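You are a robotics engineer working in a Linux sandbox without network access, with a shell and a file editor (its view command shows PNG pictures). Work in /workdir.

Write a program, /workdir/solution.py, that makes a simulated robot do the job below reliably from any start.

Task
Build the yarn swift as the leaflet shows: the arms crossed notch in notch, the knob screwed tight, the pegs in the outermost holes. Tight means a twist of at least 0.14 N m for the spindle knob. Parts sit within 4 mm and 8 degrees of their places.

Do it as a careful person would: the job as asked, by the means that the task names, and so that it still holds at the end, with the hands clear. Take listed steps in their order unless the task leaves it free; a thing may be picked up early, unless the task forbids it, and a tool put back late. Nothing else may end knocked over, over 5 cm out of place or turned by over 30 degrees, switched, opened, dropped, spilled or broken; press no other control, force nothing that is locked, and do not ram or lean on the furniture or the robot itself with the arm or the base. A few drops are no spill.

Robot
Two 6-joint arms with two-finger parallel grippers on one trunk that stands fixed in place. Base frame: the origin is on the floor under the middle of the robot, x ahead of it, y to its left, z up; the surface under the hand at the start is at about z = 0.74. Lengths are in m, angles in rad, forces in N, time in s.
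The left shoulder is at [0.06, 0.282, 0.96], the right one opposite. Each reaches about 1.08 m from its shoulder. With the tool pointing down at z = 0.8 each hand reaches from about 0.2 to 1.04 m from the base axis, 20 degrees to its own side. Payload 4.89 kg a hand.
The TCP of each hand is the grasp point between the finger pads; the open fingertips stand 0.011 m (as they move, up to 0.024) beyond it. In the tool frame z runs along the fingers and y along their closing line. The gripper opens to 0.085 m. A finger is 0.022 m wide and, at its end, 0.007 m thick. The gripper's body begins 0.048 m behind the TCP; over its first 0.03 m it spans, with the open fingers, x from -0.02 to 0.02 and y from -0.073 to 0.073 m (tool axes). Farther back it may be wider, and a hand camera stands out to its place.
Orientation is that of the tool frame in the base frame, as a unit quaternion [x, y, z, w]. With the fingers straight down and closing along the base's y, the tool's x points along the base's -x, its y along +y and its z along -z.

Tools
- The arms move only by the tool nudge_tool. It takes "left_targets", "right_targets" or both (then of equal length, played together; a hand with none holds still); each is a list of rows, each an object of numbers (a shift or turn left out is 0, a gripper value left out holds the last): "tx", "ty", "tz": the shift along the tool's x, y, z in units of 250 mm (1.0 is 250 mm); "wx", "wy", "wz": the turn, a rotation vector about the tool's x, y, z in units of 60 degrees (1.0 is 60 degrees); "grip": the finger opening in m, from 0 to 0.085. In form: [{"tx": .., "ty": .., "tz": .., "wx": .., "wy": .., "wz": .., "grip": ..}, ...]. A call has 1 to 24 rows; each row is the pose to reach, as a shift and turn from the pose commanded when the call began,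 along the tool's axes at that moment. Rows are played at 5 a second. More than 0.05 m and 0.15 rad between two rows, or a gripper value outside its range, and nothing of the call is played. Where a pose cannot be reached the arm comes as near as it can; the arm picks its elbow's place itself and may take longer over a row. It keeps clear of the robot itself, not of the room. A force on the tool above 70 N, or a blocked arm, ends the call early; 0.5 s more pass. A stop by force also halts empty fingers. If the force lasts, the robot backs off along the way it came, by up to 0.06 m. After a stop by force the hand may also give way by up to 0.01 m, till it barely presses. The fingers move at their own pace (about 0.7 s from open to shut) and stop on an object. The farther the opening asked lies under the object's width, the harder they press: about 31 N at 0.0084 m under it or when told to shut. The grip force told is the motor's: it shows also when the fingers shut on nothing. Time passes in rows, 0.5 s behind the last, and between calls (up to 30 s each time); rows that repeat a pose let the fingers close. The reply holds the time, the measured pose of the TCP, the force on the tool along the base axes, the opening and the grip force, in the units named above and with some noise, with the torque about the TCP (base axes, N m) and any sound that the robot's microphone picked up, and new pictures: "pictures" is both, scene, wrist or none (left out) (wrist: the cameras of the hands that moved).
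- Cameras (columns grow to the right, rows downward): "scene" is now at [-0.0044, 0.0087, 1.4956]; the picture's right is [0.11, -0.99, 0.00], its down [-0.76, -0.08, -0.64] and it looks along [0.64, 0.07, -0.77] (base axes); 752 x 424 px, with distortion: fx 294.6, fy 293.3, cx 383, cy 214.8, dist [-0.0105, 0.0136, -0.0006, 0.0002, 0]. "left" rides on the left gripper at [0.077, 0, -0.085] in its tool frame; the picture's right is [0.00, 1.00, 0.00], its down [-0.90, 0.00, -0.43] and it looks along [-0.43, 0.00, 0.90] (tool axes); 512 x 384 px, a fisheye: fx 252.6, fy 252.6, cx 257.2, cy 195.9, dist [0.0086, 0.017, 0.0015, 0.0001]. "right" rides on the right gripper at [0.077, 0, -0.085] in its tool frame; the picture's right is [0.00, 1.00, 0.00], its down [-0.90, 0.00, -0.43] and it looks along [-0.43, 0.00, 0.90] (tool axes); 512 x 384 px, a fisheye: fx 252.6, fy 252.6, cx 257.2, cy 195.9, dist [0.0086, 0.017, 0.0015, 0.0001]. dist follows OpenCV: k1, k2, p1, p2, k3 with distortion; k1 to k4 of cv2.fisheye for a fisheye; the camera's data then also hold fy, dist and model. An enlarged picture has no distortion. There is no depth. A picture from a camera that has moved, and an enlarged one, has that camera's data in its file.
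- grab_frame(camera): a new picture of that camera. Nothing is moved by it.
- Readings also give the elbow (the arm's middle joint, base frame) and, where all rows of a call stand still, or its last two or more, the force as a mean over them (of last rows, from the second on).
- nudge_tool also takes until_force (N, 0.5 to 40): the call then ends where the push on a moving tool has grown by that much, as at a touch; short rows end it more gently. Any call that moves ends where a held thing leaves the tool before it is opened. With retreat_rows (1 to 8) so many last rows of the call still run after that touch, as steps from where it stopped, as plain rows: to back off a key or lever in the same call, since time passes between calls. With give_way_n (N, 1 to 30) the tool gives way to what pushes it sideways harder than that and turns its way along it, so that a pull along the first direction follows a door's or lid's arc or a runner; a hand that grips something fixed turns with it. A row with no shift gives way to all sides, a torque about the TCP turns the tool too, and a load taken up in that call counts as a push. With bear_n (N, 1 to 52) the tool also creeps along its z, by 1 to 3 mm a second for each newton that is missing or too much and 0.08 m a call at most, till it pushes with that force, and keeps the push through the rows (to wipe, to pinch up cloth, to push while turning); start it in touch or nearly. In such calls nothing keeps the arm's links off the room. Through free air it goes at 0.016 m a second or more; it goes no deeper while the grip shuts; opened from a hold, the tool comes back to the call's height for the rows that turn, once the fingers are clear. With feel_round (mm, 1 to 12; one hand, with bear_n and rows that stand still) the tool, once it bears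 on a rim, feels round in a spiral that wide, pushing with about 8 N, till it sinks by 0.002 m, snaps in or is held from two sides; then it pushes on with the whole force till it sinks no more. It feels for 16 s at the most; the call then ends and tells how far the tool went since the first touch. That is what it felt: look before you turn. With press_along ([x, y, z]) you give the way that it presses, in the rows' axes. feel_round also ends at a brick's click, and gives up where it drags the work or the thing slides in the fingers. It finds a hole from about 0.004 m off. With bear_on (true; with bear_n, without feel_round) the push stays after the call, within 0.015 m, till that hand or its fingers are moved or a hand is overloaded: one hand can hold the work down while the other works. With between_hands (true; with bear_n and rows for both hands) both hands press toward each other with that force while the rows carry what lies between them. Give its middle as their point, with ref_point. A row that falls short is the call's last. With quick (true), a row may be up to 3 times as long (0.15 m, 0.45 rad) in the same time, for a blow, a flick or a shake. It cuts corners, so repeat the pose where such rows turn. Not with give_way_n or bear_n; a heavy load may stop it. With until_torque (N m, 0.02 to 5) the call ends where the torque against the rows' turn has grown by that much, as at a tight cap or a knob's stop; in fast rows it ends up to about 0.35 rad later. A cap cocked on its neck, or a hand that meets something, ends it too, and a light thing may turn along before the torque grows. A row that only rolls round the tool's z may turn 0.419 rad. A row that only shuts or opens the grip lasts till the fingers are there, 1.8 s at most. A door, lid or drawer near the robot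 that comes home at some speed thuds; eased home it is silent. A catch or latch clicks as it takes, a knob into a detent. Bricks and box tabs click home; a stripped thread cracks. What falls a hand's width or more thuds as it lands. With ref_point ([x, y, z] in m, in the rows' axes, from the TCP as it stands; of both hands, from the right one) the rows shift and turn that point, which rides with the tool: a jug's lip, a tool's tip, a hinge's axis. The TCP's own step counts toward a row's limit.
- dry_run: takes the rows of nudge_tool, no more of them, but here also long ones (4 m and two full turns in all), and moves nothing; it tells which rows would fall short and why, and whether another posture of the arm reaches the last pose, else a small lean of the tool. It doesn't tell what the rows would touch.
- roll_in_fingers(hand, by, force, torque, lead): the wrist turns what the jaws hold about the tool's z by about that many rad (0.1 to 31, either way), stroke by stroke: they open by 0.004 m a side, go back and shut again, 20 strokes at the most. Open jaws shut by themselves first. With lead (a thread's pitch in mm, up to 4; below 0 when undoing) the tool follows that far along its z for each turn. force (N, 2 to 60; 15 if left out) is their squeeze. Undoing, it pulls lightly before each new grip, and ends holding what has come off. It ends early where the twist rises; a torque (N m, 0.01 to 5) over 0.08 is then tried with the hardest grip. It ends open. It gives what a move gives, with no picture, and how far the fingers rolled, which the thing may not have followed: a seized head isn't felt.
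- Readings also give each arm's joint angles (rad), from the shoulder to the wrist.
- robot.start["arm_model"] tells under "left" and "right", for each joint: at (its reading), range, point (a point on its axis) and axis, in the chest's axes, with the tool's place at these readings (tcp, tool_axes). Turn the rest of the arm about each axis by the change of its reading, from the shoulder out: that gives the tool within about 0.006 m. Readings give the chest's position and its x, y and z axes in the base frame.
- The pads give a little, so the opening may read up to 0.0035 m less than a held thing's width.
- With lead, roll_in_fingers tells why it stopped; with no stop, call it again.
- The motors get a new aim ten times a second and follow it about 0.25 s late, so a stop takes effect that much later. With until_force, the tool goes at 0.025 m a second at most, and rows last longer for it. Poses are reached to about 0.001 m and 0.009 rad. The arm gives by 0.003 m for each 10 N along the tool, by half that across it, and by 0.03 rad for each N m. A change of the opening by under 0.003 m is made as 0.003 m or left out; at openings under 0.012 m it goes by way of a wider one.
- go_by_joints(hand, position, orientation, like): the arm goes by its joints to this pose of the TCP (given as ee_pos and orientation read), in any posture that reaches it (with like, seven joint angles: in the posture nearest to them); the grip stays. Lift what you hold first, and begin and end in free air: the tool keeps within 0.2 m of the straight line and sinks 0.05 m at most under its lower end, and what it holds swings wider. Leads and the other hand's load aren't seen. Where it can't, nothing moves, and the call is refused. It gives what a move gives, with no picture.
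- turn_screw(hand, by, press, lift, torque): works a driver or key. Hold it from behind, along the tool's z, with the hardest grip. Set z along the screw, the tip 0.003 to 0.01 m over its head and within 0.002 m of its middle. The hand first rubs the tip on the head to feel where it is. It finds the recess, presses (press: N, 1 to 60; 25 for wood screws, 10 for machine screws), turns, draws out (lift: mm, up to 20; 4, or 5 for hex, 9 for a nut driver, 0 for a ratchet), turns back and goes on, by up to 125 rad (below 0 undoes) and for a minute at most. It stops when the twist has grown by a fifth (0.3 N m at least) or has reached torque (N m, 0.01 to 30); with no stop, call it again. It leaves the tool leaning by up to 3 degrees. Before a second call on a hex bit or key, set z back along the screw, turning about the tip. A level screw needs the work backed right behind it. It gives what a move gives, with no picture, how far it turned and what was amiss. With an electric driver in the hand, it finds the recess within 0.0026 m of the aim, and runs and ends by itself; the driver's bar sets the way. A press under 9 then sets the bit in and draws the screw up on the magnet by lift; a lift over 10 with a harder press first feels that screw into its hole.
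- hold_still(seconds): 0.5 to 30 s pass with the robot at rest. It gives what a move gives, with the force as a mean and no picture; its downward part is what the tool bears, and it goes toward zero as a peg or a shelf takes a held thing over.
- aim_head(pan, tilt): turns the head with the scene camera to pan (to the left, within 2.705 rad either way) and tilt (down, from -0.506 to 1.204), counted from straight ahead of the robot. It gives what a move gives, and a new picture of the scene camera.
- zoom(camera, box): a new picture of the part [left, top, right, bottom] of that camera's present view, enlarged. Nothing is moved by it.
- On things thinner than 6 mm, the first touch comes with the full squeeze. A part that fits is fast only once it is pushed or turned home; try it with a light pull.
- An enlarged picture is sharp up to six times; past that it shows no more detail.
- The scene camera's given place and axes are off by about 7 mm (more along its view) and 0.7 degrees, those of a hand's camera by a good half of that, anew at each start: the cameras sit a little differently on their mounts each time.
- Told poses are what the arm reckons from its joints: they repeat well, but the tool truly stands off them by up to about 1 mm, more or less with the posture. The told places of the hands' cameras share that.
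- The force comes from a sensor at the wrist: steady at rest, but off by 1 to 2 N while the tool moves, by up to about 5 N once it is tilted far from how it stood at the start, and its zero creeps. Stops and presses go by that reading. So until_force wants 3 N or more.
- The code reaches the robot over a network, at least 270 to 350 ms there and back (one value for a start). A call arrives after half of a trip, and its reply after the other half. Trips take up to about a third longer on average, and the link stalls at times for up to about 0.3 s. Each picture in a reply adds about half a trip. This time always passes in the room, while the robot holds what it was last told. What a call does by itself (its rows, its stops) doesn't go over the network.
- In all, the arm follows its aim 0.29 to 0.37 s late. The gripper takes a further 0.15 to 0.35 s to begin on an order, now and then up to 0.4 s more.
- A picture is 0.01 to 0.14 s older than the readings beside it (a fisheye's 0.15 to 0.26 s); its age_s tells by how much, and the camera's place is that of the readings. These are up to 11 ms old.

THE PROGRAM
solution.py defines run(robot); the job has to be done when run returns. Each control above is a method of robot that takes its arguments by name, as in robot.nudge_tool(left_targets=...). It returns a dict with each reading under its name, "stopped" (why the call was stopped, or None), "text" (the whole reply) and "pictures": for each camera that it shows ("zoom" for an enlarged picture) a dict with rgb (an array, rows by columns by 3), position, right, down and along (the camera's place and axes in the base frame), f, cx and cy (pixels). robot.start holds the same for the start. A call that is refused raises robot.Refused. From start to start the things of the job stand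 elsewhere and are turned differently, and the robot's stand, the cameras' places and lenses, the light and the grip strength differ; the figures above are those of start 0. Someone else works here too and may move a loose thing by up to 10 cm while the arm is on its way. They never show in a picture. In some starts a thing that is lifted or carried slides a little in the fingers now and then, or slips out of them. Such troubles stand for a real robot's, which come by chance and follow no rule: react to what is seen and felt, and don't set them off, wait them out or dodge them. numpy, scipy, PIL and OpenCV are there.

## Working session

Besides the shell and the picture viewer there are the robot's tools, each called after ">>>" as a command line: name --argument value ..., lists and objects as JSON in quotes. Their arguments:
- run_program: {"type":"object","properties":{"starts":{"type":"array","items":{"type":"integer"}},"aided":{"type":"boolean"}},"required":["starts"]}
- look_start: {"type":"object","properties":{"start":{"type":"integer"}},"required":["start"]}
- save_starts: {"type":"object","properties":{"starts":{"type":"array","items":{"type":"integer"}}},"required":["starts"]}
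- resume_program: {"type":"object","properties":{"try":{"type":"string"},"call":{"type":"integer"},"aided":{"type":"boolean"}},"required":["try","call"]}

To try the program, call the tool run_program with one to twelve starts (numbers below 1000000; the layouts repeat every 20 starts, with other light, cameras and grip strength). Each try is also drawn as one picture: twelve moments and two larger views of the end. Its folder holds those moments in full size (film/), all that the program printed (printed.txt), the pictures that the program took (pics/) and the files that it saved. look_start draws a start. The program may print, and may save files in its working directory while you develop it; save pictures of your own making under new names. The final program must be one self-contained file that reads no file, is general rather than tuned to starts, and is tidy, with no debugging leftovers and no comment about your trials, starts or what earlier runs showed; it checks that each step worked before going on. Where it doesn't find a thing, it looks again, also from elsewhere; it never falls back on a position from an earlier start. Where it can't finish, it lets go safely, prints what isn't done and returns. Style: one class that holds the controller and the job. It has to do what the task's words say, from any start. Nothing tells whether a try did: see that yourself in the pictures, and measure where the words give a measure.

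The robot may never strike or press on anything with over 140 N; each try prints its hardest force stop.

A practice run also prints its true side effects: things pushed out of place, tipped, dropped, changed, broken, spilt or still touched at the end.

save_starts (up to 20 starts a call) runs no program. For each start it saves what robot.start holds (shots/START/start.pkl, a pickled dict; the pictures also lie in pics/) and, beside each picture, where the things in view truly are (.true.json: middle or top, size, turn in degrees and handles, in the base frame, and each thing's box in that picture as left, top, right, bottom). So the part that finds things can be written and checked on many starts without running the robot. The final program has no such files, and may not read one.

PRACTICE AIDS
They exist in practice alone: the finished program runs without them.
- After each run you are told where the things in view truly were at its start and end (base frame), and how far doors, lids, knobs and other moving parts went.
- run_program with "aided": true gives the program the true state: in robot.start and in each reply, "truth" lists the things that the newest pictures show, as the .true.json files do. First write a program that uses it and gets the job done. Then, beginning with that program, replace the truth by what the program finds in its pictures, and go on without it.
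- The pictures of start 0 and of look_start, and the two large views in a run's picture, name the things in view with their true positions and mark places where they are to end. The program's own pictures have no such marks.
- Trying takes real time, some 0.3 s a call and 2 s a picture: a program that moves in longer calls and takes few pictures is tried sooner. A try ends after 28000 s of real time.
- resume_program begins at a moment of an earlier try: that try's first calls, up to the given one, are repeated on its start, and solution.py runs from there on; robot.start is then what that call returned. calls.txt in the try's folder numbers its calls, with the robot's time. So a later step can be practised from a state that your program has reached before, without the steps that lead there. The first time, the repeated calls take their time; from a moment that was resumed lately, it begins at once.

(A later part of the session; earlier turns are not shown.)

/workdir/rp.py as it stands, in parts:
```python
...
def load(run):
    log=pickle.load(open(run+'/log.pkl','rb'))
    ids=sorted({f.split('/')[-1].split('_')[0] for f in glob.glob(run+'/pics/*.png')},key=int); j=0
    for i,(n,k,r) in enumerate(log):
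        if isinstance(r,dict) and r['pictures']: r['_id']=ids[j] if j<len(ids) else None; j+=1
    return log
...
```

```bash
cd /workdir; cat ctl.py | tail -n +421; cat shim.py build.py rp.py
```

```text
                (-0.2, (0.48, 0.25, -0.25, -0.48)), (0.06, (-0.48, -0.25, 0, 0.25, 0.48)))
        return [self.foot + [x, y, 0] for x, ys in rows for y in ys]

    def missing(self):
        return [kind for kind, count in self.wanted.items() if sum(thing.kind == kind for thing in self.loose) < count]

    def take_stock(self):
        for point in self.patches():
            if self.missing():
                self.survey(point, abs(point[1] - self.foot[1]) < 0.3 and any("arm" in kind for kind in self.missing()))
        note("stock", self.missing(), *("\n  %s %s %.2f" % (t.kind, t.pose[:3, 3] * 1e3, t.support) for t in self.loose))
        self.mark_trays()

    def mark_trays(self):
        """Notes the racks, each known by its pair of pegs, and the rims of the trays that they stand in."""
        for first, second in combinations([thing.pose[:3, 3] for thing in self.loose if thing.kind == "peg"], 2):
            if abs(apart(first, second) - 0.09) < 0.005:
                middle, along = (first + second) / 2, first - second
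                rack = frame((*middle[:2], self.foot[2]), turn(np.arctan2(along[1], along[0]) * UP))
                boxes = [[(-0.08, -0.015, 0), (0.08, 0.015, 0.024)]]
                for side in (-1, 1):
                    boxes += [np.sort([(side * 0.115, -0.15, 0), (side * 0.12, 0.15, 0.023)], 0),
                              np.sort([(-0.12, side * 0.145, 0), (0.12, side * 0.15, 0.023)], 0)]
                self.fixtures = np.vstack([self.fixtures, *(apply(rack, filled(box)) for box in boxes)])

    def forget(self, thing):
        self.loose = [other for other in self.loose if other is not thing]

    def locate(self, kind):
        """A loose part of this kind, seen just now; it is sought where it was, and then all over the bench."""
        here = self.aim[self.hand][:3, 3].copy()
        known = sorted((thing for thing in self.loose if thing.kind == kind),
                       key=lambda thing: -SIDES[self.hand] * thing.pose[1, 3])
        places = [thing.pose[:3, 3] for thing in known] or [here]
        for point in places + sorted(self.patches(), key=lambda point: apart(point, places[0])):
            seen = [thing for thing in self.survey(point, "arm" in kind) if thing.kind == kind]
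            if seen:
                return min(seen, key=lambda thing: apart(thing.pose[:3, 3], point))
            self.loose = [thing for thing in self.loose if thing.kind != kind or apart(thing.pose[:3, 3], point) > 0.01]
        raise LookupError("no loose %s is to be seen" % kind)

    # ---- picking up and letting go

    def holding(self):
        return abs(self.opening(self.held.hand) + 0.0015 - PARTS[self.held.kind].width) < 0.0045

    def grasp_tilt(self, hand, kind, end):
        """The least tilt of the hand on the part with which the arm reaches the part's place."""
        _, target, mouth = self.target(kind, end)
        over = frame(apply(target, mouth) + [0.015, 0, 0.02])
        for tilt in np.arange(0, 0.65, 0.1) if PARTS[kind].hold > 0.02 else ():
            tool = grasp_pose(kind, over, 0, tilt)
            if reachable(hand, self.overhead(tool, Held(hand, kind, np.linalg.inv(tool) @ over, over))):
                return tilt
        return 0.0

    def grasp_yaw(self, hand, thing, tilt):
        """The turn of the hand that leaves it the most room round the thing."""
        kind, pose, _ = thing
        if "arm" in kind:
            return -np.pi / 2 + wrapped(heading(pose) + np.pi / 2, np.pi)
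        others = np.vstack([self.fixtures, apply(frame(self.foot), surface("foot")),
                            *(apply(other.pose, surface(other.kind)) for other in self.loose if other is not thing)])
        others = others[np.argsort(np.linalg.norm(others[:, :2] - pose[:2, 3], axis=1))[:8000]]

        def merit(yaw):
            tool = grasp_pose(kind, pose, yaw, tilt)
            room = clearance(tool, PARTS[kind].width + 0.012, others)
            return min(room, 0.012) - 0.001 * abs(yaw) + reachable(hand, raised(tool, 0.15))

        yaw = max(np.radians(np.arange(-110, 111, 5)), key=merit)
        note("room", kind, np.degrees(yaw), tilt, (merit(yaw) - 1) * 1e3)
        return yaw

    def pick(self, thing, end):
        kind, part, hand = thing.kind, PARTS[thing.kind], self.hand_for(thing.pose[:3, 3])
        tilt = self.grasp_tilt(hand, kind, end)
        yaw, above = self.grasp_yaw(hand, thing, tilt), part.height - part.hold + 0.012 * tilt
        self.travel(hand, raised(grasp_pose(kind, thing.pose, yaw, tilt), above + 0.03), part.width + 0.012)
        found = search(self.look(hand, body(kind, thing.pose)), kind, thing.pose, 0.008,
                       leeway(0.005, 0.003, 0, 0.03 * ("arm" in kind)))[0]
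        note("pick", kind, found, (found.pose[:3, 3] - thing.pose[:3, 3]) * 1e3)
        if found.support < 0.45:
            raise RuntimeError("the %s is not where it was" % kind)
        if "arm" in kind:
            yaw += wrapped(heading(found.pose) - yaw, np.pi)
        grasp = grasp_pose(kind, found.pose, yaw, tilt)
        self.move(hand, raised(grasp, above + 0.004))
        if self.lower(hand, self.aim[hand][2, 3] - grasp[2, 3]) and self.tool(hand)[2, 3] > grasp[2, 3] + 0.002:
            raise RuntimeError("the fingers met something beside the %s" % kind)
        self.set_grip(hand, 0)
        note("gripped", self.opening(hand), self.reading[hand + "_ft_force"], step_between(grasp, self.tool(hand)) * 1e3)
        self.held = Held(hand, kind, np.linalg.inv(self.tool(hand)) @ found.pose, found.pose)
        if not self.holding():
            raise RuntimeError("the fingers did not shut on the %s" % kind)

    def release(self):
        hand, kind = self.held[:2]
        self.held = None
        self.set_grip(hand, min(max(PARTS[kind].width, self.opening(hand)) + 0.012, WIDE_OPEN))
        self.rise(hand)

    def let_go(self):
        """Sets a part that is still in the hand down where it came from, and lifts the hand clear."""
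        if self.held and self.holding():
            hand, _, grip, origin = self.held
            try:
                self.travel(hand, raised(origin, 0.025) @ np.linalg.inv(grip))
                self.lower(hand, 0.027, slow_first=0.012)
            except self.troubles as trouble:
                print("While setting the %s down: %s" % (self.held.kind, trouble))
        if self.held:
            self.release()
        self.rise(self.hand)

    # ---- putting in place

    def seat(self, kind, end=0):
        """Where the part belongs; end counts the ends of the cross, from that of the lower arm on the right."""
        quarter = end if PARTS[kind].count > 1 else kind == "upper arm"
        pose = frame(self.foot + PARTS[kind].level * UP, turn((self.cross + quarter * np.pi / 2) * UP))
        return pose @ frame((ARM_HOLES[-1] * (PARTS[kind].count > 1), 0, 0))

    def target(self, kind, end):
        """What the part goes onto or into: its kind, its pose, and the point of it where the part enters."""
        if kind == "peg":
            return "arm end", raised(self.seat(kind, end), TENON), np.zeros(3)
        if kind == "roller":
            return "peg", self.seat("peg", end), PARTS["peg"].height * UP
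        return "tip", frame(self.foot + SPINDLE_HEIGHT * UP), np.zeros(3)

    def holding_at(self, point):
        """The tool pose that holds the part upright at point, and an arm along its seat."""
        _, kind, grip, _ = self.held
        yaw = heading(self.seat(kind)) if "arm" in kind else 0.0
        rotation = pointing_down(yaw)
        rotation = Rotation.align_vectors([UP], [rotation @ grip[:3, 2]])[0].as_matrix() @ rotation
        if "arm" in kind:
            rotation = turn(wrapped(yaw - heading(rotation @ grip[:3, :3]), np.pi) * UP) @ rotation
        return frame(point - rotation @ grip[:3, 3], rotation)

    def check_grip(self, shot):
        """Finds how the part sits in the fingers now, where it may have slid or swung."""
        hand, kind, grip, _ = self.held
        tool = shot.camera @ np.linalg.inv(self.mount[hand])
        spread = leeway(0.003, 0.003, 0.04, 0.02 * ("arm" in kind))
        found = search(shot, kind, tool @ grip, 0.006, spread)[0]
        if found.support < 0.7:
            found = best_of([found, *(search(shot, kind, tool @ frame((0, 0, slide), turn([0, swing, 0])) @ grip, 0.012, spread, 2)[0]
                                      for slide in (0, 0.005, 0.01) for swing in np.linspace(-0.24, 0.24, 7))])
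        note("in hand", kind, found, "change", step_between(grip, np.linalg.inv(tool) @ found.pose) * 1e3, "open", self.opening(hand))
        if found.support < 0.4:
            raise RuntimeError("the %s is not seen clearly in the hand" % kind)
        self.held = self.held._replace(grip=np.linalg.inv(tool) @ found.pose)
        mask_out(shot, outline(shot, kind, found.pose)[0])

    def take_aim(self, end):
        """Holds the part beside its target and sights both in one picture; gives the point where it enters."""
        hand, kind = self.held[:2]
        target_kind, target, mouth = self.target(kind, end)
        aside = self.seat(kind)[:3, 1] * 0.03 if "arm" in kind else [0.006 + PARTS[kind].width * 0.3, 0, 0]
        self.travel(hand, self.holding_at(apply(target, mouth) + 0.02 * UP + aside))
        shot = self.look(hand, np.vstack([body(kind, self.tool(hand) @ self.held.grip), apply(target, mouth)]), 0.018)
        self.check_grip(shot)
        found = search(shot, target_kind, target, 0.008,
                       leeway(0.004, 0.0003, 0.02 * (target_kind == "peg"), 0.02 * (target_kind == "arm end")))[0]
        note("target", target_kind, found, (apply(found.pose, mouth) - apply(target, mouth)) * 1e3)
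        if found.support < 0.45:
            raise RuntimeError("the place for the %s is not where it was" % kind)
        if target_kind != "tip":
            self.cross += wrapped(np.arctan2(*(found.pose[:3, 3] - self.foot)[1::-1]) - heading(target))
        elif kind == "upper arm":
            lower = fit(shot, "lower arm", self.seat("lower arm"), leeway(0.001, 0.001, 0.01, 0.05))
            note("lower", lower)
            self.cross = heading(lower.pose) if lower.support > 0.4 else self.cross
        return apply(found.pose, mouth)

    def insert(self, end):
        hand, kind = self.held[:2]
        for _ in range(3):
            point, level = self.take_aim(end) + 0.003 * UP, self.seat(kind, end)[2, 3]
            self.move(hand, self.holding_at(point))
            self.lower(hand, point[2] - level + (MM if PARTS[kind].count > 1 else 3 * MM), 0.008, 0.007)
            short = apply(self.tool(hand), self.held.grip[:3, 3])[2] - level
            note("inserted", short * 1e3, self.reading[hand + "_ft_force"], self.reading[hand + "_torque"])
            if short < 0.0025:
                return
        raise RuntimeError("the %s does not go home" % kind)

    def sits(self, kind, seat):
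        """Whether a picture shows the part in this place."""
        hand = self.hand
        if apart(self.aim[hand][:3, 3], seat[:3, 3]) > 0.05 or self.aim[hand][2, 3] > seat[2, 3] + 0.16:
            self.view_from(hand, frame(seat[:3, 3] + (PARTS[kind].height + 0.05) * UP, pointing_down()))
        found = search(self.look(hand, body(kind, seat)), kind, seat, 0.006,
                       leeway(0.003, 0.002, 0.02, 0.05 * ("arm" in kind)))[0]
        note("sits", kind, found, (found.pose[:3, 3] - seat[:3, 3]) * 1e3)
        if found.support < 0.45 or abs(found.pose[2, 3] - seat[2, 3]) > 0.003:
            return False
        if kind == "lower arm":
            self.cross = heading(found.pose)
        return True

    def find_swift(self):
        """Looks again where the foot stands and how the cross is turned."""
        hand = self.look_down_on(self.foot)
        shot = self.look(hand)
        found = search(shot, "foot", frame(self.foot), 0.13, leeway(0.1, 0.0003))[0]
        note("foot", found)
        if found.support > 0.35 and apart(found.pose[:3, 3], self.foot) > 0.002:
            self.foot = found.pose[:3, 3]
        if not self.wanted["lower arm"]:
            kind, period = ("lower arm", np.pi) if self.wanted["upper arm"] else ("upper arm", np.pi / 2)
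            seat = self.seat(kind)
            found = best_of(fit(shot, kind, seat @ frame(rotation=turn(yaw * UP)), leeway(0.002, 0.002, 0, 0.05))
                            for yaw in np.radians(np.arange(-90, 90, 2)))
            note("cross", found)
            if found.support > 0.45:
                self.cross += wrapped(heading(found.pose) - heading(seat), period)

    def put_on(self, kind, end=0):
        for _ in range(5):
            taken = None
            try:
                taken = self.locate(kind)
                self.pick(taken, end)
                self.insert(end)
                self.release()
            except self.troubles as trouble:
                print("Trouble with the %s: %s" % (kind, trouble))
                note("TROUBLE")
                self.let_go()
                self.survey(self.aim[self.hand][:3, 3], "arm" in kind)
                self.find_swift()
            if self.sits(kind, self.seat(kind, end)):
                self.forget(taken)
                self.wanted[kind] -= 1
                return
        raise RuntimeError("the %s could not be put on" % kind)

    def twist(self, hand):
        """Twists the knob on by hand, little by little; gives the greatest twist that it stood."""
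        rest, greatest = self.reading[hand + "_torque"][2], 0.0
        self.set_grip(hand, 0)
        for _ in range(12):
            self.play(hand, np.outer([0.01, 0.02, 0.02, 0.02], [0, 0, 0, 0, 0, 1]))
            greatest = max(greatest, self.reading[hand + "_torque"][2] - rest)
            note("twist", self.reading[hand + "_torque"][2] - rest)
            if greatest >= TWIST_AIM:
                break
        self.set_grip(hand, PARTS["knob"].width + 0.012)
        return greatest

    def tighten(self):
        hand, part = self.hand, PARTS["knob"]
        for _ in range(6):
            self.travel(hand, raised(grasp_pose("knob", self.seat("knob"), 0), 0.04), part.width + 0.012)
            shot = self.look(hand, body("knob", self.seat("knob")), 0.015)
            knob = best_of(fit(shot, "knob", frame(self.foot + level * UP), leeway(0.002, 0.002, 0.02))
                           for level in np.linspace(KNOB_HOME, part.level, 4))
            note("knob", knob)
            if knob.support < 0.45:
                raise RuntimeError("the knob is not on the spindle")
            grasp = grasp_pose("knob", knob.pose, 0)
            self.move(hand, raised(grasp, 0.025))
            self.lower(hand, 0.025)
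            for _ in range(3):
                reply = self.call("roll_in_fingers", hand=hand, by=24.0, force=15.0, torque=TWIST_AIM, lead=THREAD_LEAD)
                self.aim[hand] = self.tool(hand)
                level = knob.pose[2, 3] + self.aim[hand][2, 3] - grasp[2, 3] - self.foot[2]
                note("rolled", level * 1e3, reply["stopped"])
                if reply["stopped"] or level < KNOB_HOME - MM:
                    break
            tight = self.twist(hand) >= TWIST_LEAST
            self.rise(hand)
            if tight and self.sits("knob", frame(self.foot + KNOB_HOME * UP)):
                return
        raise RuntimeError("the knob does not get tight")

    # ---- the job

    def prepare(self):
        for attempt in range(3):
            try:
                self.get_bearings()
                break
            except RuntimeError as trouble:
                if attempt == 2:
                    raise
                print("Looking again: %s" % trouble)
        self.take_stock()

    def put_on_ends(self, kind):
        self.find_swift()
        across = SIDES[self.hand] * np.array([0.3 * np.sign(self.foot[1]), 1, 0])
        for end in sorted(range(4), key=lambda end: -across @ self.seat(kind, end)[:3, 3]):
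            self.put_on(kind, end)
            self.skyline = PARTS["peg"].level + PARTS["peg"].height

    def build(self):
        steps = [("finding the parts", self.prepare)]
        steps += [(kind, partial(self.put_on, kind)) for kind, part in PARTS.items() if part.count == 1]
        steps += [("tightening the knob", self.tighten)]
        steps += [(kind + "s", partial(self.put_on_ends, kind)) for kind in ("peg", "roller")]
        try:
            while steps:
                steps[0][1]()
                steps.pop(0)
        except (*self.troubles, LookupError) as trouble:
            print("Stopped: %s. Not done: %s." % (trouble, ", ".join(name for name, _ in steps)))
        else:
            print("The swift is built.")
        for finish in (self.let_go, *(partial(self.park, hand) for hand in SIDES)):
            try:
                finish()
            except self.troubles as trouble:
                print("While clearing the hands: %s" % trouble)


def run(robot):
    SwiftBuilder(robot).build()
#END
def note(*a): pass


# ---- development recorder
import pickle as _pickle, time as _time
np.set_printoptions(precision=2, suppress=True, linewidth=170)
_count = [0]
def note(*a):
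    def f(x):
        if isinstance(x, Sighting):
            return "<%s ax %s h %.1f s %.2f>" % (x.pose[:3, 3] * 1e3, x.pose[:2, 2] * 1e3, np.degrees(heading(x.pose)), x.support)
        return x
    print("#%d" % _count[0], *map(f, a))
class _Recorder:
    def __init__(self, robot):
        self._robot, self.start, self.Refused = robot, robot.start, robot.Refused
        self.log = [("start", {}, self._slim(robot.start))]
    def _slim(self, r):
        r = dict(r)
        r["pictures"] = {k: {a: b for a, b in p.items() if a != "rgb"} for k, p in r.get("pictures", {}).items()}
        return r
    def __getattr__(self, name):
        def call(**k):
            try:
                r = getattr(self._robot, name)(**k)
            except self.Refused as e:
                note("REFUSED", name, e); self.log.append((name, k, str(e))); raise
            _count[0] += 1
            self.log.append((name, k, self._slim(r)))
            extra = [l for l in r["text"].split("\n") if not l.startswith(("time_s", "left_", "right_", "chest", "head pan", "left joints", "right joints"))]
            extra = [l for l in extra if "f, cx and cy of its own" not in l and "changed by as much as was asked" not in l and l.strip() and not l.startswith("taken")]
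            if extra: note("TEXT", name, " | ".join(extra))
            return r
        return call
_run = run
def run(robot):
    rec = _Recorder(robot); t = _time.time()
    try:
        _run(rec)
    finally:
        _pickle.dump(rec.log, open("log.pkl", "wb"))
        print("real", round(_time.time() - t), "cpu", round(_time.process_time()))
import sys,re
v=open('vis.py').read(); c=open('ctl.py').read().split('#BEGIN\n')[1].split('#END')[0]
s=v+'\n\n'+c+open('shim.py').read()
if len(sys.argv)>1: s+=open(sys.argv[1]).read()
open('solution.py','w').write(s)
"""replay a recorded run offline and draw the fits:  rp.py RUN [call numbers]"""
import sys, pickle, importlib.util, glob, numpy as np, cv2
from PIL import Image
import dbg
def load(run):
    log=pickle.load(open(run+'/log.pkl','rb'))
    ids=sorted({f.split('/')[-1].split('_')[0] for f in glob.glob(run+'/pics/*.png')},key=int); j=0
    for i,(n,k,r) in enumerate(log):
        if isinstance(r,dict) and r['pictures']: r['_id']=ids[j] if j<len(ids) else None; j+=1
    return log
def fill(run,i,r):
    for k,p in r['pictures'].items():
        f=glob.glob(f'{run}/pics/{r["_id"]}_{k}.png')
        if f: p['rgb']=np.array(Image.open(f[0]).convert('RGB'))
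    return r
class End(BaseException): pass
class Fake:
    class Refused(Exception): pass
    def __init__(s,run,last=10**9):
        s.run=run; s.log=load(run); s.i=0; s.last=last; s.start=fill(run,0,s.log[0][2])
    def __getattr__(s,name):
        def f(**k):
            s.i+=1
            if s.i>=len(s.log) or s.i>s.last: raise End
            n,kk,r=s.log[s.i]
            if n!=name: print('DIVERGED',s.i,n,name); raise End
            if isinstance(r,str): raise s.Refused(r)
            return fill(s.run,s.i,r)
        return f
def module(path):
    spec=importlib.util.spec_from_file_location('sol',path); m=importlib.util.module_from_spec(spec); spec.loader.exec_module(m); return m
def replay(run,calls,code=None,quiet=True):
    m=module(code or run+'/solution.py'); rob=Fake(run,max(calls)); out=[]
    if quiet: m.note=lambda *a:None
    orig=m.search
    def search(shot,kind,*a,**k):
        r=orig(shot,kind,*a,**k)
        if rob.i in calls: out.append(dict(i=rob.i,shot=shot._replace(free=shot.free.copy()),kind=kind,args=a,found=r))
        return r
    m.search=search
    try: m._run(rob)
    except End: pass
    return m,out
if __name__=='__main__':
    run=glob.glob('runs/%s*'%sys.argv[1])[0]; calls=set(map(int,sys.argv[2:]))
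    m,out=replay(run,calls)
    dbg.outline=m.outline
    ims=[]
    for o in out:
        im=dbg.overlay(o['shot'],[(o['kind'],f.pose) for f in o['found'][:1]]).copy()
        cv2.putText(im,'%d %s %s'%(o['i'],o['kind'],[round(f.support,2) for f in o['found'][:3]]),(5,18),0,.55,(255,255,0),2); ims.append(im)
    dbg.sheet(ims,'tmp/a.png',min(4,len(ims)))
    pickle.dump([dict(o,shot=tuple(o['shot']),found=[tuple(f) for f in o['found']]) for o in out],open('tmp/out.pkl','wb'))
```

```bash
cd /workdir; ls runs; cat runs/009_start8/printed.txt | cut -c1-220 | sed -n '1,260p'
```

```text
002_start0
003_start0
004_start0
005_start0
006_start1
007_start1
008_start15
008_start2
008_start7
008_start8
009_start0
009_start15
009_start7
009_start8
#1 spot <[780.22  51.17 740.17] ax [-0.  0.] h -0.0 s 0.66>
#16 mount [ -4.58   0.87   3.53  -2.11   1.68  -0.85 759.48  37.99 739.47] [0.2  0.23 0.21 0.22 0.08 0.23 0.21]
#31 mount [ -5.03   2.57   3.04  -8.6   -2.53   1.47 759.91  37.21 738.68] [0.24 0.38 0.06 0.21 0.09 0.19 0.1 ]
#34   checked ring 0.94 <[636.34 432.64 744.25] ax [ 0. -0.] h 0.0 s 0.82>
#35   checked column 0.93 <[642.95 332.6  743.51] ax [0. 0.] h -0.0 s 0.91>
#36   checked peg 0.74 <[726.8  433.82 745.61] ax [-0.  0.] h 0.0 s 0.87>
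#37   checked peg 0.73 <[732.93 343.53 745.19] ax [0. 0.] h -0.0 s 0.80>
#38   checked roller 0.71 <[812.43 349.1  744.48] ax [0. 0.] h -0.0 s 0.89>
#39   checked roller 0.67 <[806.55 439.03 744.07] ax [0. 0.] h -0.0 s 0.89>
#43   checked knob 0.9 <[ 603.39 -323.71  744.21] ax [-0. -0.] h -0.0 s 0.89>
#44   checked collar 0.74 <[ 624.92 -196.76  745.59] ax [ 0. -0.] h -0.0 s 0.84>
#45   checked peg 0.73 <[ 699.24 -246.98  746.07] ax [0. 0.] h 0.0 s 0.84>
#46   checked roller 0.72 <[ 668.29 -294.29  745.23] ax [-0.  0.] h -0.0 s 0.89>
#47   checked peg 0.7 <[ 700.09 -337.45  744.5 ] ax [-0. -0.] h -0.0 s 0.80>
#48   checked roller 0.69 <[ 798.35 -290.65  745.06] ax [0. 0.] h -0.0 s 0.90>
#51   checked collar 0.51 <[610.27  36.38 745.64] ax [-0. -0.] h 0.0 s 0.37>
#52   checked collar 0.48 <[556.67  34.97 744.58] ax [-0. -0.] h 0.0 s 0.36>
#54 arm upper arm <[606.23  36.39 751.72] ax [ 0. -0.] h 91.8 s 0.93>
#55 arm lower arm <[556.01  35.04 752.67] ax [0. 0.] h 91.8 s 0.76>
#55 stock [] 
  upper arm [606.23  36.39 751.72] 0.93 
  lower arm [556.01  35.04 752.67] 0.76 
  knob [ 603.39 -323.71  744.21] 0.89 
  collar [ 624.92 -196.76  745.59] 0.84 
  peg [ 699.24 -246.98  746.07] 0.84 
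  roller [ 668.29 -294.29  745.23] 0.89 
  peg [ 700.09 -337.45  744.5 ] 0.80 
  roller [ 798.35 -290.65  745.06] 0.90 
  ring [636.34 432.64 744.25] 0.82 
  column [642.95 332.6  743.51] 0.91 
  peg [726.8  433.82 745.61] 0.87 
  peg [732.93 343.53 745.19] 0.80 
  roller [812.43 349.1  744.48] 0.89 
  roller [806.55 439.03 744.07] 0.89
#59   checked collar 0.43 <[602.64 193.17 744.88] ax [0. 0.] h 0.0 s 0.30>
#59 room column 0.0 0.0 12.00000000000001
#62 pick column <[642.71 332.98 745.05] ax [0. 0.] h -0.0 s 0.96> [-0.25  0.38  1.54]
#65 gripped 0.04 [0.6, 0.0, -0.1] [-0.36 -0.4   0.34  2.    0.    4.  ]
#68 in hand column <[777.53  37.5  873.44] ax [0.29 0.2 ] h 0.1 s 0.90> change [ 0.1  -0.44 -0.31  0.73  0.6   0.  ] open 0.04
#68 target tip <[759.56  38.01 853.49] ax [ 0. -0.] h -0.0 s 0.90> [0.08 0.02 0.02]
#70 inserted -0.028769780650583776 [0.1, -0.2, 0.5] [0.0, -0.01, 0.01]
#73 sits column <[759.7   38.02 761.78] ax [-1.14 -0.05] h -90.0 s 0.85> [0.22 0.03 0.32]
#76   checked peg 0.44 <[615.88 456.59 744.46] ax [-0.  0.] h 0.0 s 0.35>
#76 room ring 0.0 0.0 12.00000000000001
#79 pick ring <[636.27 432.62 744.98] ax [-0. -0.] h -0.0 s 0.95> [-0.07 -0.02  0.73]
#82 gripped 0.0479 [0.2, -0.2, -0.1] [-0.39  0.17 -0.34  2.    0.    4.  ]
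#85 in hand ring <[779.62  37.63 873.41] ax [-4.07  0.18] h 0.1 s 0.93> change [-0.06  0.14 -0.37  0.9  -4.16 -0.  ] open 0.0479
#85 target tip <[759.57  37.97 853.48] ax [-0.  0.] h 0.0 s 0.92> [ 0.1  -0.03  0.02]
#87 inserted 0.24667191225602458 [-0.1, 0.1, 0.5] [-0.01, -0.05, 0.02]
#90 sits ring <[759.7   37.47 806.47] ax [-4.55 -0.54] h -90.0 s 0.74> [ 0.22 -0.52  0.  ]
#93   checked collar 0.57 <[612.1   36.67 745.31] ax [-0. -0.] h 0.0 s 0.39>
#94   checked collar 0.43 <[557.68  35.64 745.73] ax [-0. -0.] h -0.0 s 0.36>
#98 pick lower arm <[555.79  35.57 752.17] ax [0. 0.] h 91.5 s 0.75> [-0.22  0.53 -0.5 ]
#101 gripped 0.0259 [-0.1, -0.1, 1.1] [-0.4   0.15  0.06  2.83  0.04 -4.91]
#104 in hand lower arm <[789.53  37.67 874.04] ax [ 0.6  10.43] h 89.9 s 0.85> change [ 0.08 -0.13  0.66 -2.94 10.6  -0.63] open 0.0259
#104 target tip <[759.47  38.05 853.48] ax [ 0. -0.] h -0.0 s 0.88> [-0.    0.05  0.01]
#106 inserted 5.570552753313529 [-0.1, -0.6, 0.5] [0.08, 0.0, 0.02]
#109 in hand lower arm <[789.29  38.05 869.18] ax [-3.23 66.43] h 90.1 s 0.82> change [-0.28 -0.01 -4.32 -3.04 63.26  1.62] open 0.0259
#109 target tip <[759.21  38.03 853.48] ax [-0. -0.] h -0.0 s 0.86> [-0.26  0.04  0.01]
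#111 inserted 0.3659382132079614 [-0.2, 0.3, 0.9] [-0.01, 0.0, 0.02]
#114 sits lower arm <[759.38  36.88 814.45] ax [ 2.29 -2.98] h -89.7 s 0.65> [-0.09 -1.11 -0.02]
#117   checked collar 0.43 <[609.43  36.85 746.05] ax [-0. -0.] h -0.0 s 0.31>
#121 pick upper arm <[605.89  36.54 752.05] ax [ 0. -0.] h 91.5 s 1.00> [-0.34  0.15  0.33]
#124 gripped 0.0259 [0.0, -0.4, 0.1] [ 0.04 -0.23 -0.36  1.47 -4.22  3.32]
#127 in hand upper arm <[759.17  67.53 872.84] ax [1.43 3.77] h 179.8 s 0.86> change [ 0.    0.58 -0.76  1.27 -0.07 -3.72] open 0.0259
#127 target tip <[759.17  37.69 853.47] ax [0. 0.] h -0.0 s 0.72> [-0.31 -0.31  0.  ]
#127 lower <[759.17  37.2  814.55] ax [0.06 0.14] h -89.8 s 0.90>
#129 inserted -1.4364974143319387 [-0.1, 0.0, 1.9] [0.04, -0.03, -0.01]
#132 sits upper arm <[759.07  37.32 813.43] ax [ 3.42 -1.84] h 0.3 s 0.74> [-0.41 -0.68 -1.04]
#135 room collar -90.0 0.0 6.044190377573422
#138 pick collar <[ 625.78 -195.56  745.25] ax [0. 0.] h 0.0 s 0.92> [ 0.86  1.2  -0.34]
#141 gripped 0.0281 [0.3, -0.5, 0.6] [-0.04  0.22 -0.42  1.41 -1.41 -1.41]
#144 in hand collar <[773.99  38.22 874.56] ax [-2.8  -0.07] h 89.8 s 0.89> change [ 0.32  0.1   0.01 -1.8   0.68  0.  ] open 0.0281
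#144 target tip <[759.55  38.35 853.47] ax [-0.  0.] h 0.0 s 0.80> [ 0.07  0.36 -0.  ]
#146 inserted 7.692035159751698 [-0.5, -0.2, 0.1] [0.0, 0.06, 0.01]
#149 in hand collar <[773.74  38.13 873.4 ] ax [4.7  1.13] h 89.8 s 0.87> change [-0.    0.05  0.04  7.59  1.75  0.  ] open 0.0281
#149 target tip <[759.67  38.28 853.47] ax [-0.  0.] h 0.0 s 0.81> [0.19 0.29 0.  ]
#151 inserted 0.5293629474416583 [0.7, 0.1, 1.3] [-0.01, 0.1, 0.01]
#154 sits collar <[759.85  37.71 832.94] ax [-1.53 -0.3 ] h -89.8 s 0.71> [ 0.37 -0.29  0.47]
#156 room knob 0.0 0.0 12.00000000000001
#159 pick knob <[ 603.62 -322.73  744.67] ax [ 0. -0.] h -0.0 s 0.97> [0.22 0.97 0.46]
#162 gripped 0.0356 [0.1, -0.1, 0.7] [-0.08  0.23  0.04  0.   -4.    2.  ]
#165 in hand knob <[776.59  37.76 874.6 ] ax [-0.53  1.77] h 0.1 s 0.84> change [ 0.13  0.32  0.03 -1.01 -2.56 -0.  ] open 0.0356
#165 target tip <[759.82  38.12 853.48] ax [0. 0.] h -0.0 s 0.81> [0.35 0.13 0.01]
#167 inserted 0.2293910099698815 [0.5, 0.5, 1.0] [-0.03, 0.09, 0.02]
#170 sits knob <[759.81  38.29 849.12] ax [-1.75  2.33] h -89.8 s 0.93> [0.33 0.3  0.65]
#172 knob <[759.48  38.2  848.73] ax [-1.14  3.07] h 0.0 s 0.90>
#175 TEXT roll_in_fingers fingers rolled: 17.977 | strokes: 7
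#175 rolled 107.36214522509991 None
#176 TEXT roll_in_fingers fingers rolled: 15.708 | strokes: 6
#176 rolled 105.86214522509985 None
#177 TEXT roll_in_fingers fingers rolled: 4.014 | strokes: 4 | stopped: the twist at the wrist rose to the torque asked for
#177 rolled 106.86214522509997 the twist at the wrist rose to the torque asked for
#179 twist 0.5
#182 sits knob <[759.65  38.28 841.64] ax [-1.48 -0.68] h -0.0 s 0.87> [0.18 0.29 0.67]
#184 foot <[759.02  37.17 739.45] ax [0. 0.] h -0.0 s 0.45>
#184 cross <[759.06  36.64 814.65] ax [ 0. -0.] h 0.7 s 0.83>
#186 room peg 0.0 0.0 12.00000000000001
#189 pick peg <[ 699.84 -336.82  746.39] ax [0. 0.] h -0.0 s 0.82> [-0.24  0.63  1.9 ]
#192 gripped 0.0119 [0.1, 0.0, 0.6] [ 0.44  0.22 -0.31  4.    4.   -4.  ]
#196 in hand peg <[ 771.51 -126.93  852.16] ax [2.43 5.8 ] h -0.0 s 0.70> change [ 0.09 -0.1  -0.13 -4.43  2.14  0.  ] open 0.0119
#196 target arm end <[ 760.19 -127.94  832.43] ax [-0.  0.] h -89.5 s 0.84> [-1.16 -0.94 -0.04]
#198 inserted -0.8067988885895883 [0.2, -0.3, 0.9] [0.09, 0.01, 0.01]
#200 sits peg <[ 759.78 -127.82  816.53] ax [0.67 2.32] h -89.8 s 0.74> [-0.41 -0.81  0.06]
#204   checked peg 0.48 <[ 637.91 -107.44  744.97] ax [0. 0.] h -0.0 s 0.31>
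#204 room peg 0.0 0.0 12.00000000000001
#207 pick peg <[ 699.84 -246.73  746.56] ax [0. 0.] h 0.0 s 0.80> [0.6  0.25 0.49]
#210 gripped 0.0119 [0.5, -0.2, 0.3] [-0.16  0.23  0.05  4.   -4.   -2.  ]
#214 in hand peg <[604.67  36.58 852.25] ax [1.58 7.55] h 0.1 s 0.75> change [ 0.3  -0.27 -0.31 -7.26 -0.44 -0.01] open 0.0119
#214 target arm end <[594.49  37.03 832.47] ax [-0. -0.] h -179.7 s 0.87> [ 0.01 -0.25 -0.  ]
#216 inserted -1.2154488257812845 [0.3, 0.0, 0.6] [0.0, 0.02, 0.01]
#219 sits peg <[594.52  37.47 816.52] ax [-0.67  2.06] h -179.7 s 0.82> [0.04 0.44 0.05]
#222 room peg 0.0 0.4 12.00000000000001
#225 pick peg <[732.76 343.88 746.52] ax [0. 0.] h -0.0 s 0.75> [-0.17  0.35  1.34]
#228 gripped 0.0119 [1.0, -0.5, 0.0] [-0.43  0.1   0.31  0.79  1.29  3.92]
#232 in hand peg <[934.05  38.83 851.22] ax [20.66  4.21] h 0.0 s 0.71> change [ 0.75 -0.01 -0.6  -1.29 18.79  0.05] open 0.0119
#232 target arm end <[923.95  38.25 832.49] ax [-0.  0.] h 0.2 s 0.85> [-0.52 -0.7   0.02]
#234 inserted 7.588398710531963 [1.8, -0.4, 1.6] [0.09, -0.03, -0.01]
#238 in hand peg <[934.3   37.49 852.08] ax [10.4   3.98] h 0.1 s 0.71> change [ 0.05  0.01 -0.22 -0.33  7.67  0.03] open 0.0119
#238 target arm end <[923.72  37.91 832.49] ax [-0.  0.] h 0.1 s 0.86> [-0.76 -0.34  0.02]
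#240 inserted 6.392700361694259 [2.3, -0.5, 2.4] [0.07, -0.05, 0.0]
#244 in hand peg <[934.03  37.79 852.46] ax [1.39 2.51] h 0.0 s 0.77> change [ 0.19  0.01 -0.18  0.4  -0.29 -0.  ] open 0.0119
#244 target arm end <[923.86  38.08 832.49] ax [-0.  0.] h 0.1 s 0.88> [-0.61  0.17  0.02]
#246 inserted 6.029815479497325 [2.4, -0.8, 2.4] [0.11, 0.04, 0.02]
Trouble with the peg: the peg does not go home
#246 TROUBLE
#256 foot <[759.06  37.18 739.44] ax [0. 0.] h -0.0 s 0.44>
#256 cross <[758.86  36.95 814.4 ] ax [ 0. -0.] h -0.0 s 0.83>
#258 sits peg <[924.92  34.86 817.26] ax [ 6.05 -2.45] h -0.0 s 0.10> [ 0.45 -3.06  0.79]
#260 room peg 0.0 0.4 12.00000000000001
#263 pick peg <[726.78 433.57 746.78] ax [-0.  0.] h 0.0 s 0.72> [-0.03 -0.25  1.17]
#266 gripped 0.0119 [1.4, -1.2, -0.5] [ 0.02 -0.08  0.29  0.79  1.29  3.92]
#270 in hand peg <[934.14  38.03 850.85] ax [14.67  0.45] h 0.1 s 0.72> change [ 0.42 -0.16 -0.63 -0.6  15.28 -0.  ] open 0.0119
#270 target arm end <[923.71  37.96 832.51] ax [-0.  0.] h -0.1 s 0.88> [-0.77  0.04  0.04]
#272 inserted 7.837023473389437 [1.3, -0.9, 2.7] [0.15, 0.16, 0.04]
#276 in hand peg <[934.07  38.19 851.82] ax [13.69 -0.09] h 0.1 s 0.72> change [ 0.03 -0.   -0.28 -0.22  9.8  -0.  ] open 0.0119
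#276 target arm end <[923.73  37.75 832.49] ax [-0.  0.] h 0.0 s 0.90> [-0.74 -0.21  0.02]
#278 inserted 7.230047431582731 [1.3, -1.5, 2.8] [0.22, 0.07, 0.06]
#282 in hand peg <[933.62  37.87 852.52] ax [ 6.41 -0.75] h 0.1 s 0.73> change [ 0.09 -0.02 -0.15 -0.45  1.72 -0.  ] open 0.0119
#282 target arm end <[923.56  37.28 832.49] ax [-0.  0.] h -0.0 s 0.87> [-0.92 -0.48  0.03]
#284 inserted 6.22245153419676 [2.3, -1.0, 2.9] [0.15, 0.03, 0.03]
Trouble with the peg: the peg does not go home
#284 TROUBLE
#294 foot <[758.81  37.24 739.44] ax [ 0. -0.] h -0.0 s 0.45>
#294 cross <[758.57  36.89 814.54] ax [ 0. -0.] h -0.3 s 0.82>
#296 sits peg <[926.61  34.57 817.3 ] ax [3.66 2.1 ] h -0.3 s 0.09> [ 2.14 -2.7   0.84]
#298 room peg 0.0 0.4 12.00000000000001
#301 pick peg <[726.47 434.16 746.77] ax [-0.  0.] h -0.0 s 0.72> [-0.33  0.33  1.16]
#304 gripped 0.0115 [1.2, -1.2, -0.1] [ 0.3  -0.27 -0.06  0.79  3.25  3.92]
#308 in hand peg <[934.14  36.96 850.87] ax [18.39  0.11] h 0.1 s 0.72> change [ 0.52 -0.23 -0.9   0.64 17.78  0.01] open 0.0115
#308 target arm end <[923.88  36.93 832.5 ] ax [-0.  0.] h -0.3 s 0.87> [-0.59 -0.34  0.03]
#310 inserted 6.230938482065018 [2.8, -1.0, 2.7] [0.15, 0.07, 0.04]
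#314 in hand peg <[934.67  36.94 852.14] ax [10.65 -0.18] h 0.1 s 0.72> change [ 0.28 -0.05 -0.52 -1.19  9.45 -0.01] open 0.0115
#314 target arm end <[923.69  36.91 832.5 ] ax [-0.  0.] h -0.2 s 0.89> [-0.79 -0.01  0.03]
#316 inserted 5.8887112564960375 [2.8, -0.7, 2.7] [0.12, -0.02, 0.02]
#320 in hand peg <[933.8   37.37 851.7 ] ax [ 3.13 -0.29] h 0.1 s 0.72> change [ 0.25 -0.02 -0.21 -0.36  1.69 -0.  ] open 0.0115
#320 target arm end <[923.91  36.43 832.49] ax [-0.  0.] h -0.4 s 0.87> [-0.57 -0.48  0.02]
#322 inserted 4.051591549262268 [1.3, -0.9, -0.1] [0.16, 0.13, 0.03]
Trouble with the peg: the peg does not go home
#322 TROUBLE
#332 foot <[758.91  37.21 739.44] ax [0. 0.] h -0.0 s 0.44>
#332 cross <[758.59  36.67 814.59] ax [ 0. -0.] h -0.6 s 0.84>
#334 sits peg <[924.6   33.85 817.17] ax [6.92 1.7 ] h -0.6 s 0.09> [ 0.13 -2.29  0.7 ]
#336 room peg 0.0 0.4 12.00000000000001
#339 pick peg <[726.45 434.77 746.4 ] ax [-0.  0.] h 0.0 s 0.72> [-0.35  0.95  0.79]
#342 gripped 0.0115 [1.3, -1.3, 0.6] [ 0.51  0.21 -0.   -1.17  1.29  4.32]
#346 in hand peg <[933.92  35.58 851.66] ax [19.83  3.5 ] h 0.1 s 0.70> change [ 0.34  0.2  -0.54 -1.13 19.03  0.04] open 0.0115
#346 target arm end <[923.59  35.52 832.49] ax [-0.  0.] h -0.6 s 0.90> [-0.88 -0.63  0.03]
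#348 inserted 6.8278174163710625 [2.6, -1.0, 2.8] [0.17, 0.0, 0.04]
#352 in hand peg <[934.05  35.2  851.89] ax [13.73  1.36] h 0.1 s 0.70> change [ 0.31  0.08 -0.56  0.49 10.97  0.02] open 0.0115
#352 target arm end <[923.8   34.97 832.48] ax [-0.  0.] h -0.8 s 0.86> [-0.66 -0.54  0.01]
#354 inserted 3.324919146575067 [1.1, -0.7, 0.0] [0.1, 0.15, 0.04]
#358 in hand peg <[935.06  35.42 852.81] ax [-0.09 -0.27] h 0.1 s 0.74> change [ 0.42  0.03 -0.39  0.62  1.5  -0.  ] open 0.0115
#358 target arm end <[924.15  34.48 832.49] ax [-0.  0.] h -1.0 s 0.88> [-0.29 -0.48  0.02]
#360 inserted 5.60720762499034 [2.3, -0.9, 3.2] [0.15, 0.02, 0.04]
Trouble with the peg: the peg does not go home
#360 TROUBLE
#370 foot <[758.97  37.1  739.44] ax [0. 0.] h -0.0 s 0.45>
#370 cross <[758.65  36.39 814.27] ax [ 0. -0.] h -1.1 s 0.85>
#372 sits peg <[924.87  32.74 817.15] ax [6.08 6.11] h -1.1 s 0.09> [ 0.43 -1.97  0.68]
#374 room peg 0.0 0.4 12.00000000000001
#377 pick peg <[725.82 434.82 746.78] ax [-0.  0.] h 0.0 s 0.72> [-0.98  0.99  1.17]
#380 gripped 0.0115 [1.1, -1.3, 0.2] [0.37 0.37 0.25 0.4  1.29 1.96]
#384 in hand peg <[934.23  34.45 850.67] ax [21.98  5.29] h 0.0 s 0.70> change [ 0.75  0.15 -1.1  -3.83 20.25  0.02] open 0.0115
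#384 target arm end <[923.49  34.14 832.49] ax [-0.  0.] h -1.2 s 0.89> [-0.95 -0.57  0.02]
#386 inserted 6.158778815825716 [2.3, -0.8, 2.5] [0.09, -0.14, 0.0]
#390 in hand peg <[934.22  34.69 849.1 ] ax [ 6.21 -2.47] h -0.0 s 0.70> change [ 0.33  0.15 -2.98  1.86  4.01  0.  ] open 0.0115
#390 target arm end <[923.62  34.13 832.49] ax [-0.  0.] h -1.1 s 0.88> [-0.81  0.01  0.02]
#392 inserted 6.676988428268582 [0.7, -0.6, 3.2] [0.12, 0.1, 0.01]
#396 in hand peg <[933.85  34.48 851.9 ] ax [ 9.96 -2.1 ] h 0.0 s 0.71> change [ 0.19  0.   -0.42 -0.14  6.51 -0.02] open 0.0115
#396 target arm end <[923.84  33.65 832.49] ax [-0.  0.] h -1.1 s 0.87> [-0.59 -0.47  0.02]
#398 inserted 4.1033826567576925 [1.1, -0.9, -0.1] [0.13, 0.06, 0.04]
Trouble with the peg: the peg does not go home
#398 TROUBLE
#408 foot <[758.79  37.33 739.44] ax [ 0. -0.] h -0.0 s 0.46>
#408 cross <[758.44  36.57 814.19] ax [ 0. -0.] h -1.2 s 0.86>
#410 sits peg <[927.94  37.39 817.02] ax [-2.76  2.51] h -1.2 s 0.11> [3.5  2.72 0.55]
Stopped: the peg could not be put on. Not done: pegs, rollers.
real 1976 cpu 77
```

```bash
cd /workdir; cat > t7.py <<'E'
import pickle,sys,numpy as np
np.set_printoptions(precision=2,suppress=True,linewidth=200)
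log=pickle.load(open('runs/%s/log.pkl'%sys.argv[1],'rb'))
h=sys.argv[2]
for i in map(int,sys.argv[3:]):
    n,k,r=log[i]
    rows=k.get(h+'_targets')
    print(i,n,{a:b for a,b in k.items() if 'targets' not in a}, 'rows',len(rows) if rows else None, 'last', np.array([rows[-1][a]*250 for a in ('tx','ty','tz')]) if rows else None)
    print('   t',r.get('time_s'),'pos',np.array(r[h+'_ee_pos'])*1e3,'F',r[h+'_ft_force'],'T',r[h+'_torque'],'stop',r['stopped'])
E
python3 t7.py 009_start8 left 231 233 234 236 237 239 240 321 322; python3 t7.py 009_start8 right 145 146 150 151 197 198 215 216; python3 - <<'E'
import pickle
log=pickle.load(open('/workdir/runs/009_start8/log.pkl','rb'))
print(log[234][2]['text'])
E
```

```text
231 nudge_tool {} rows 4 last [24.3   0.58 58.86]
   t 648.8 pos [930.4  38.4 934.4] F [1.1, -0.3, -0.3] T [0.05, 0.13, -0.01] stop None
233 nudge_tool {} rows 2 last [17.46 -0.9  10.18]
   t 650.8 pos [918.3  37.7 918.5] F [1.0, -0.6, -0.2] T [0.09, 0.11, 0.01] stop None
234 nudge_tool {'until_force': 5.0} rows 18 last [ 8.12 -0.04 18.3 ]
   t 654.8 pos [919.2  37.3 907.1] F [1.8, -0.4, 1.6] T [0.09, -0.03, -0.01] stop stopped in row 15 (left hand): the force on the tool changed by as much as was asked; the commanded pose now lies on the row's line, as far along as the tool got
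236 nudge_tool {} rows 2 last [-9.66  0.05  4.04]
   t 658.3 pos [929.   37.1 998.8] F [1.0, -0.8, -0.4] T [0.12, 0.08, 0.05] stop None
237 nudge_tool {} rows 4 last [25.94  0.03 58.1 ]
   t 660.1 pos [929.1  37.  935.4] F [1.1, -0.8, 0.0] T [0.11, 0.13, 0.03] stop None
239 nudge_tool {} rows 2 last [17.07 -0.19 10.73]
   t 662.2 pos [917.8  37.3 919. ] F [1.3, -0.8, -0.4] T [0.13, 0.15, 0.02] stop None
240 nudge_tool {'until_force': 5.0} rows 18 last [ 8.26 -0.05 18.24]
   t 666.3 pos [918.3  37.3 906.1] F [2.3, -0.5, 2.4] T [0.07, -0.05, 0.0] stop stopped in row 16 (left hand): the force on the tool changed by as much as was asked; the commanded pose now lies on the row's line, as far along as the tool got
321 nudge_tool {} rows 2 last [16.23 -0.74 10.78]
   t 844.2 pos [916.2  35.5 920. ] F [1.5, -1.1, 0.0] T [0.14, 0.19, 0.06] stop None
322 nudge_tool {'until_force': 5.0} rows 18 last [ 8.27 -0.04 18.24]
   t 848.5 pos [916.7  35.2 904.6] F [1.3, -0.9, -0.1] T [0.16, 0.13, 0.03] stop stopped in row 17 (left hand): the force on the tool changed by as much as was asked; the commanded pose now lies on the row's line, as far along as the tool got
145 nudge_tool {} rows 2 last [14.31  0.1  17.53]
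   t 306.9 pos [759.6  38.1 881.9] F [1.1, -0.3, -0.2] T [0.06, 0.15, 0.0] stop None
146 nudge_tool {'until_force': 5.0} rows 18 last [-0.01  0.02 27.  ]
   t 310.3 pos [760.3  38.3 865.7] F [-0.5, -0.2, 0.1] T [0.0, 0.06, 0.01] stop stopped in row 13 (right hand): the force on the tool changed by as much as was asked; the commanded pose now lies on the row's line, as far along as the tool got
150 nudge_tool {} rows 2 last [14.26  0.2  16.98]
   t 315.4 pos [759.7  37.6 882.4] F [0.4, 0.0, 0.9] T [0.0, 0.07, 0.01] stop None
151 nudge_tool {'until_force': 5.0} rows 18 last [ 0.19 -0.03 27.  ]
   t 320.1 pos [759.7  37.9 858.5] F [0.7, 0.1, 1.3] T [-0.01, 0.1, 0.01] stop stopped in row 18 (right hand): the force on the tool changed by as much as was asked; the commanded pose now lies on the row's line, as far along as the tool got
197 nudge_tool {} rows 2 last [11.21 -1.3  16.87]
   t 578.9 pos [ 759.1 -128.6  920.7] F [0.7, -0.7, 0.0] T [0.12, 0.08, 0.01] stop None
198 nudge_tool {'until_force': 5.0} rows 18 last [-0.04 -0.01 19.96]
   t 583.5 pos [ 759.2 -127.7  900.4] F [0.2, -0.3, 0.9] T [0.09, 0.01, 0.01] stop None
215 nudge_tool {} rows 2 last [10.15 -0.32 16.7 ]
   t 613.2 pos [594.2  37.1 920.1] F [0.6, 0.0, 0.2] T [0.02, 0.06, 0.01] stop None
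216 nudge_tool {'until_force': 5.0} rows 18 last [ 0.07 -0.07 20.  ]
   t 617.8 pos [594.3  37.1 899.8] F [0.3, 0.0, 0.6] T [0.0, 0.02, 0.01] stop None
time_s: 654.8
left_ee_pos: [0.9192, 0.0373, 0.9071]
left_orientation: [0.002, 0.978, 0.0, 0.21]
left_ft_force: [1.8, -0.4, 1.6]
left_torque: [0.09, -0.03, -0.01]
left_gripper_width: 0.0119
left_grasp_force: 43.0
left_joint angles: [0.309, 1.037, 0.0, 0.761, 2.204, 1.695, 0.279]
left_elbow: [0.407, 0.302, 1.1762]
right_ee_pos: [0.7092, -0.3623, 1.0198]
right_orientation: [-0.002, 1.0, 0.0, 0.001]
right_ft_force: [0.4, -0.2, 0.0]
right_torque: [0.04, 0.05, 0.01]
right_gripper_width: 0.0245
right_grasp_force: 0.1
right_joint angles: [-0.119, 0.377, 0.0, 1.435, 1.813, 1.569, -0.122]
right_elbow: [0.216, -0.432, 1.3552]
left joints allow a turn about the tool's z of: [3.316, -2.793]
chest position: [0.0001, -0.0001, 0.9602]
chest axes: [[1.0, 0.0, 0.0], [0.0, 1.0, 0.0], [0.0, 0.0, 1.0]]
head pan, tilt: [0.091, 0.808]
stopped in row 15 (left hand): the force on the tool changed by as much as was asked; the commanded pose now lies on the row's line, as far along as the tool got
```

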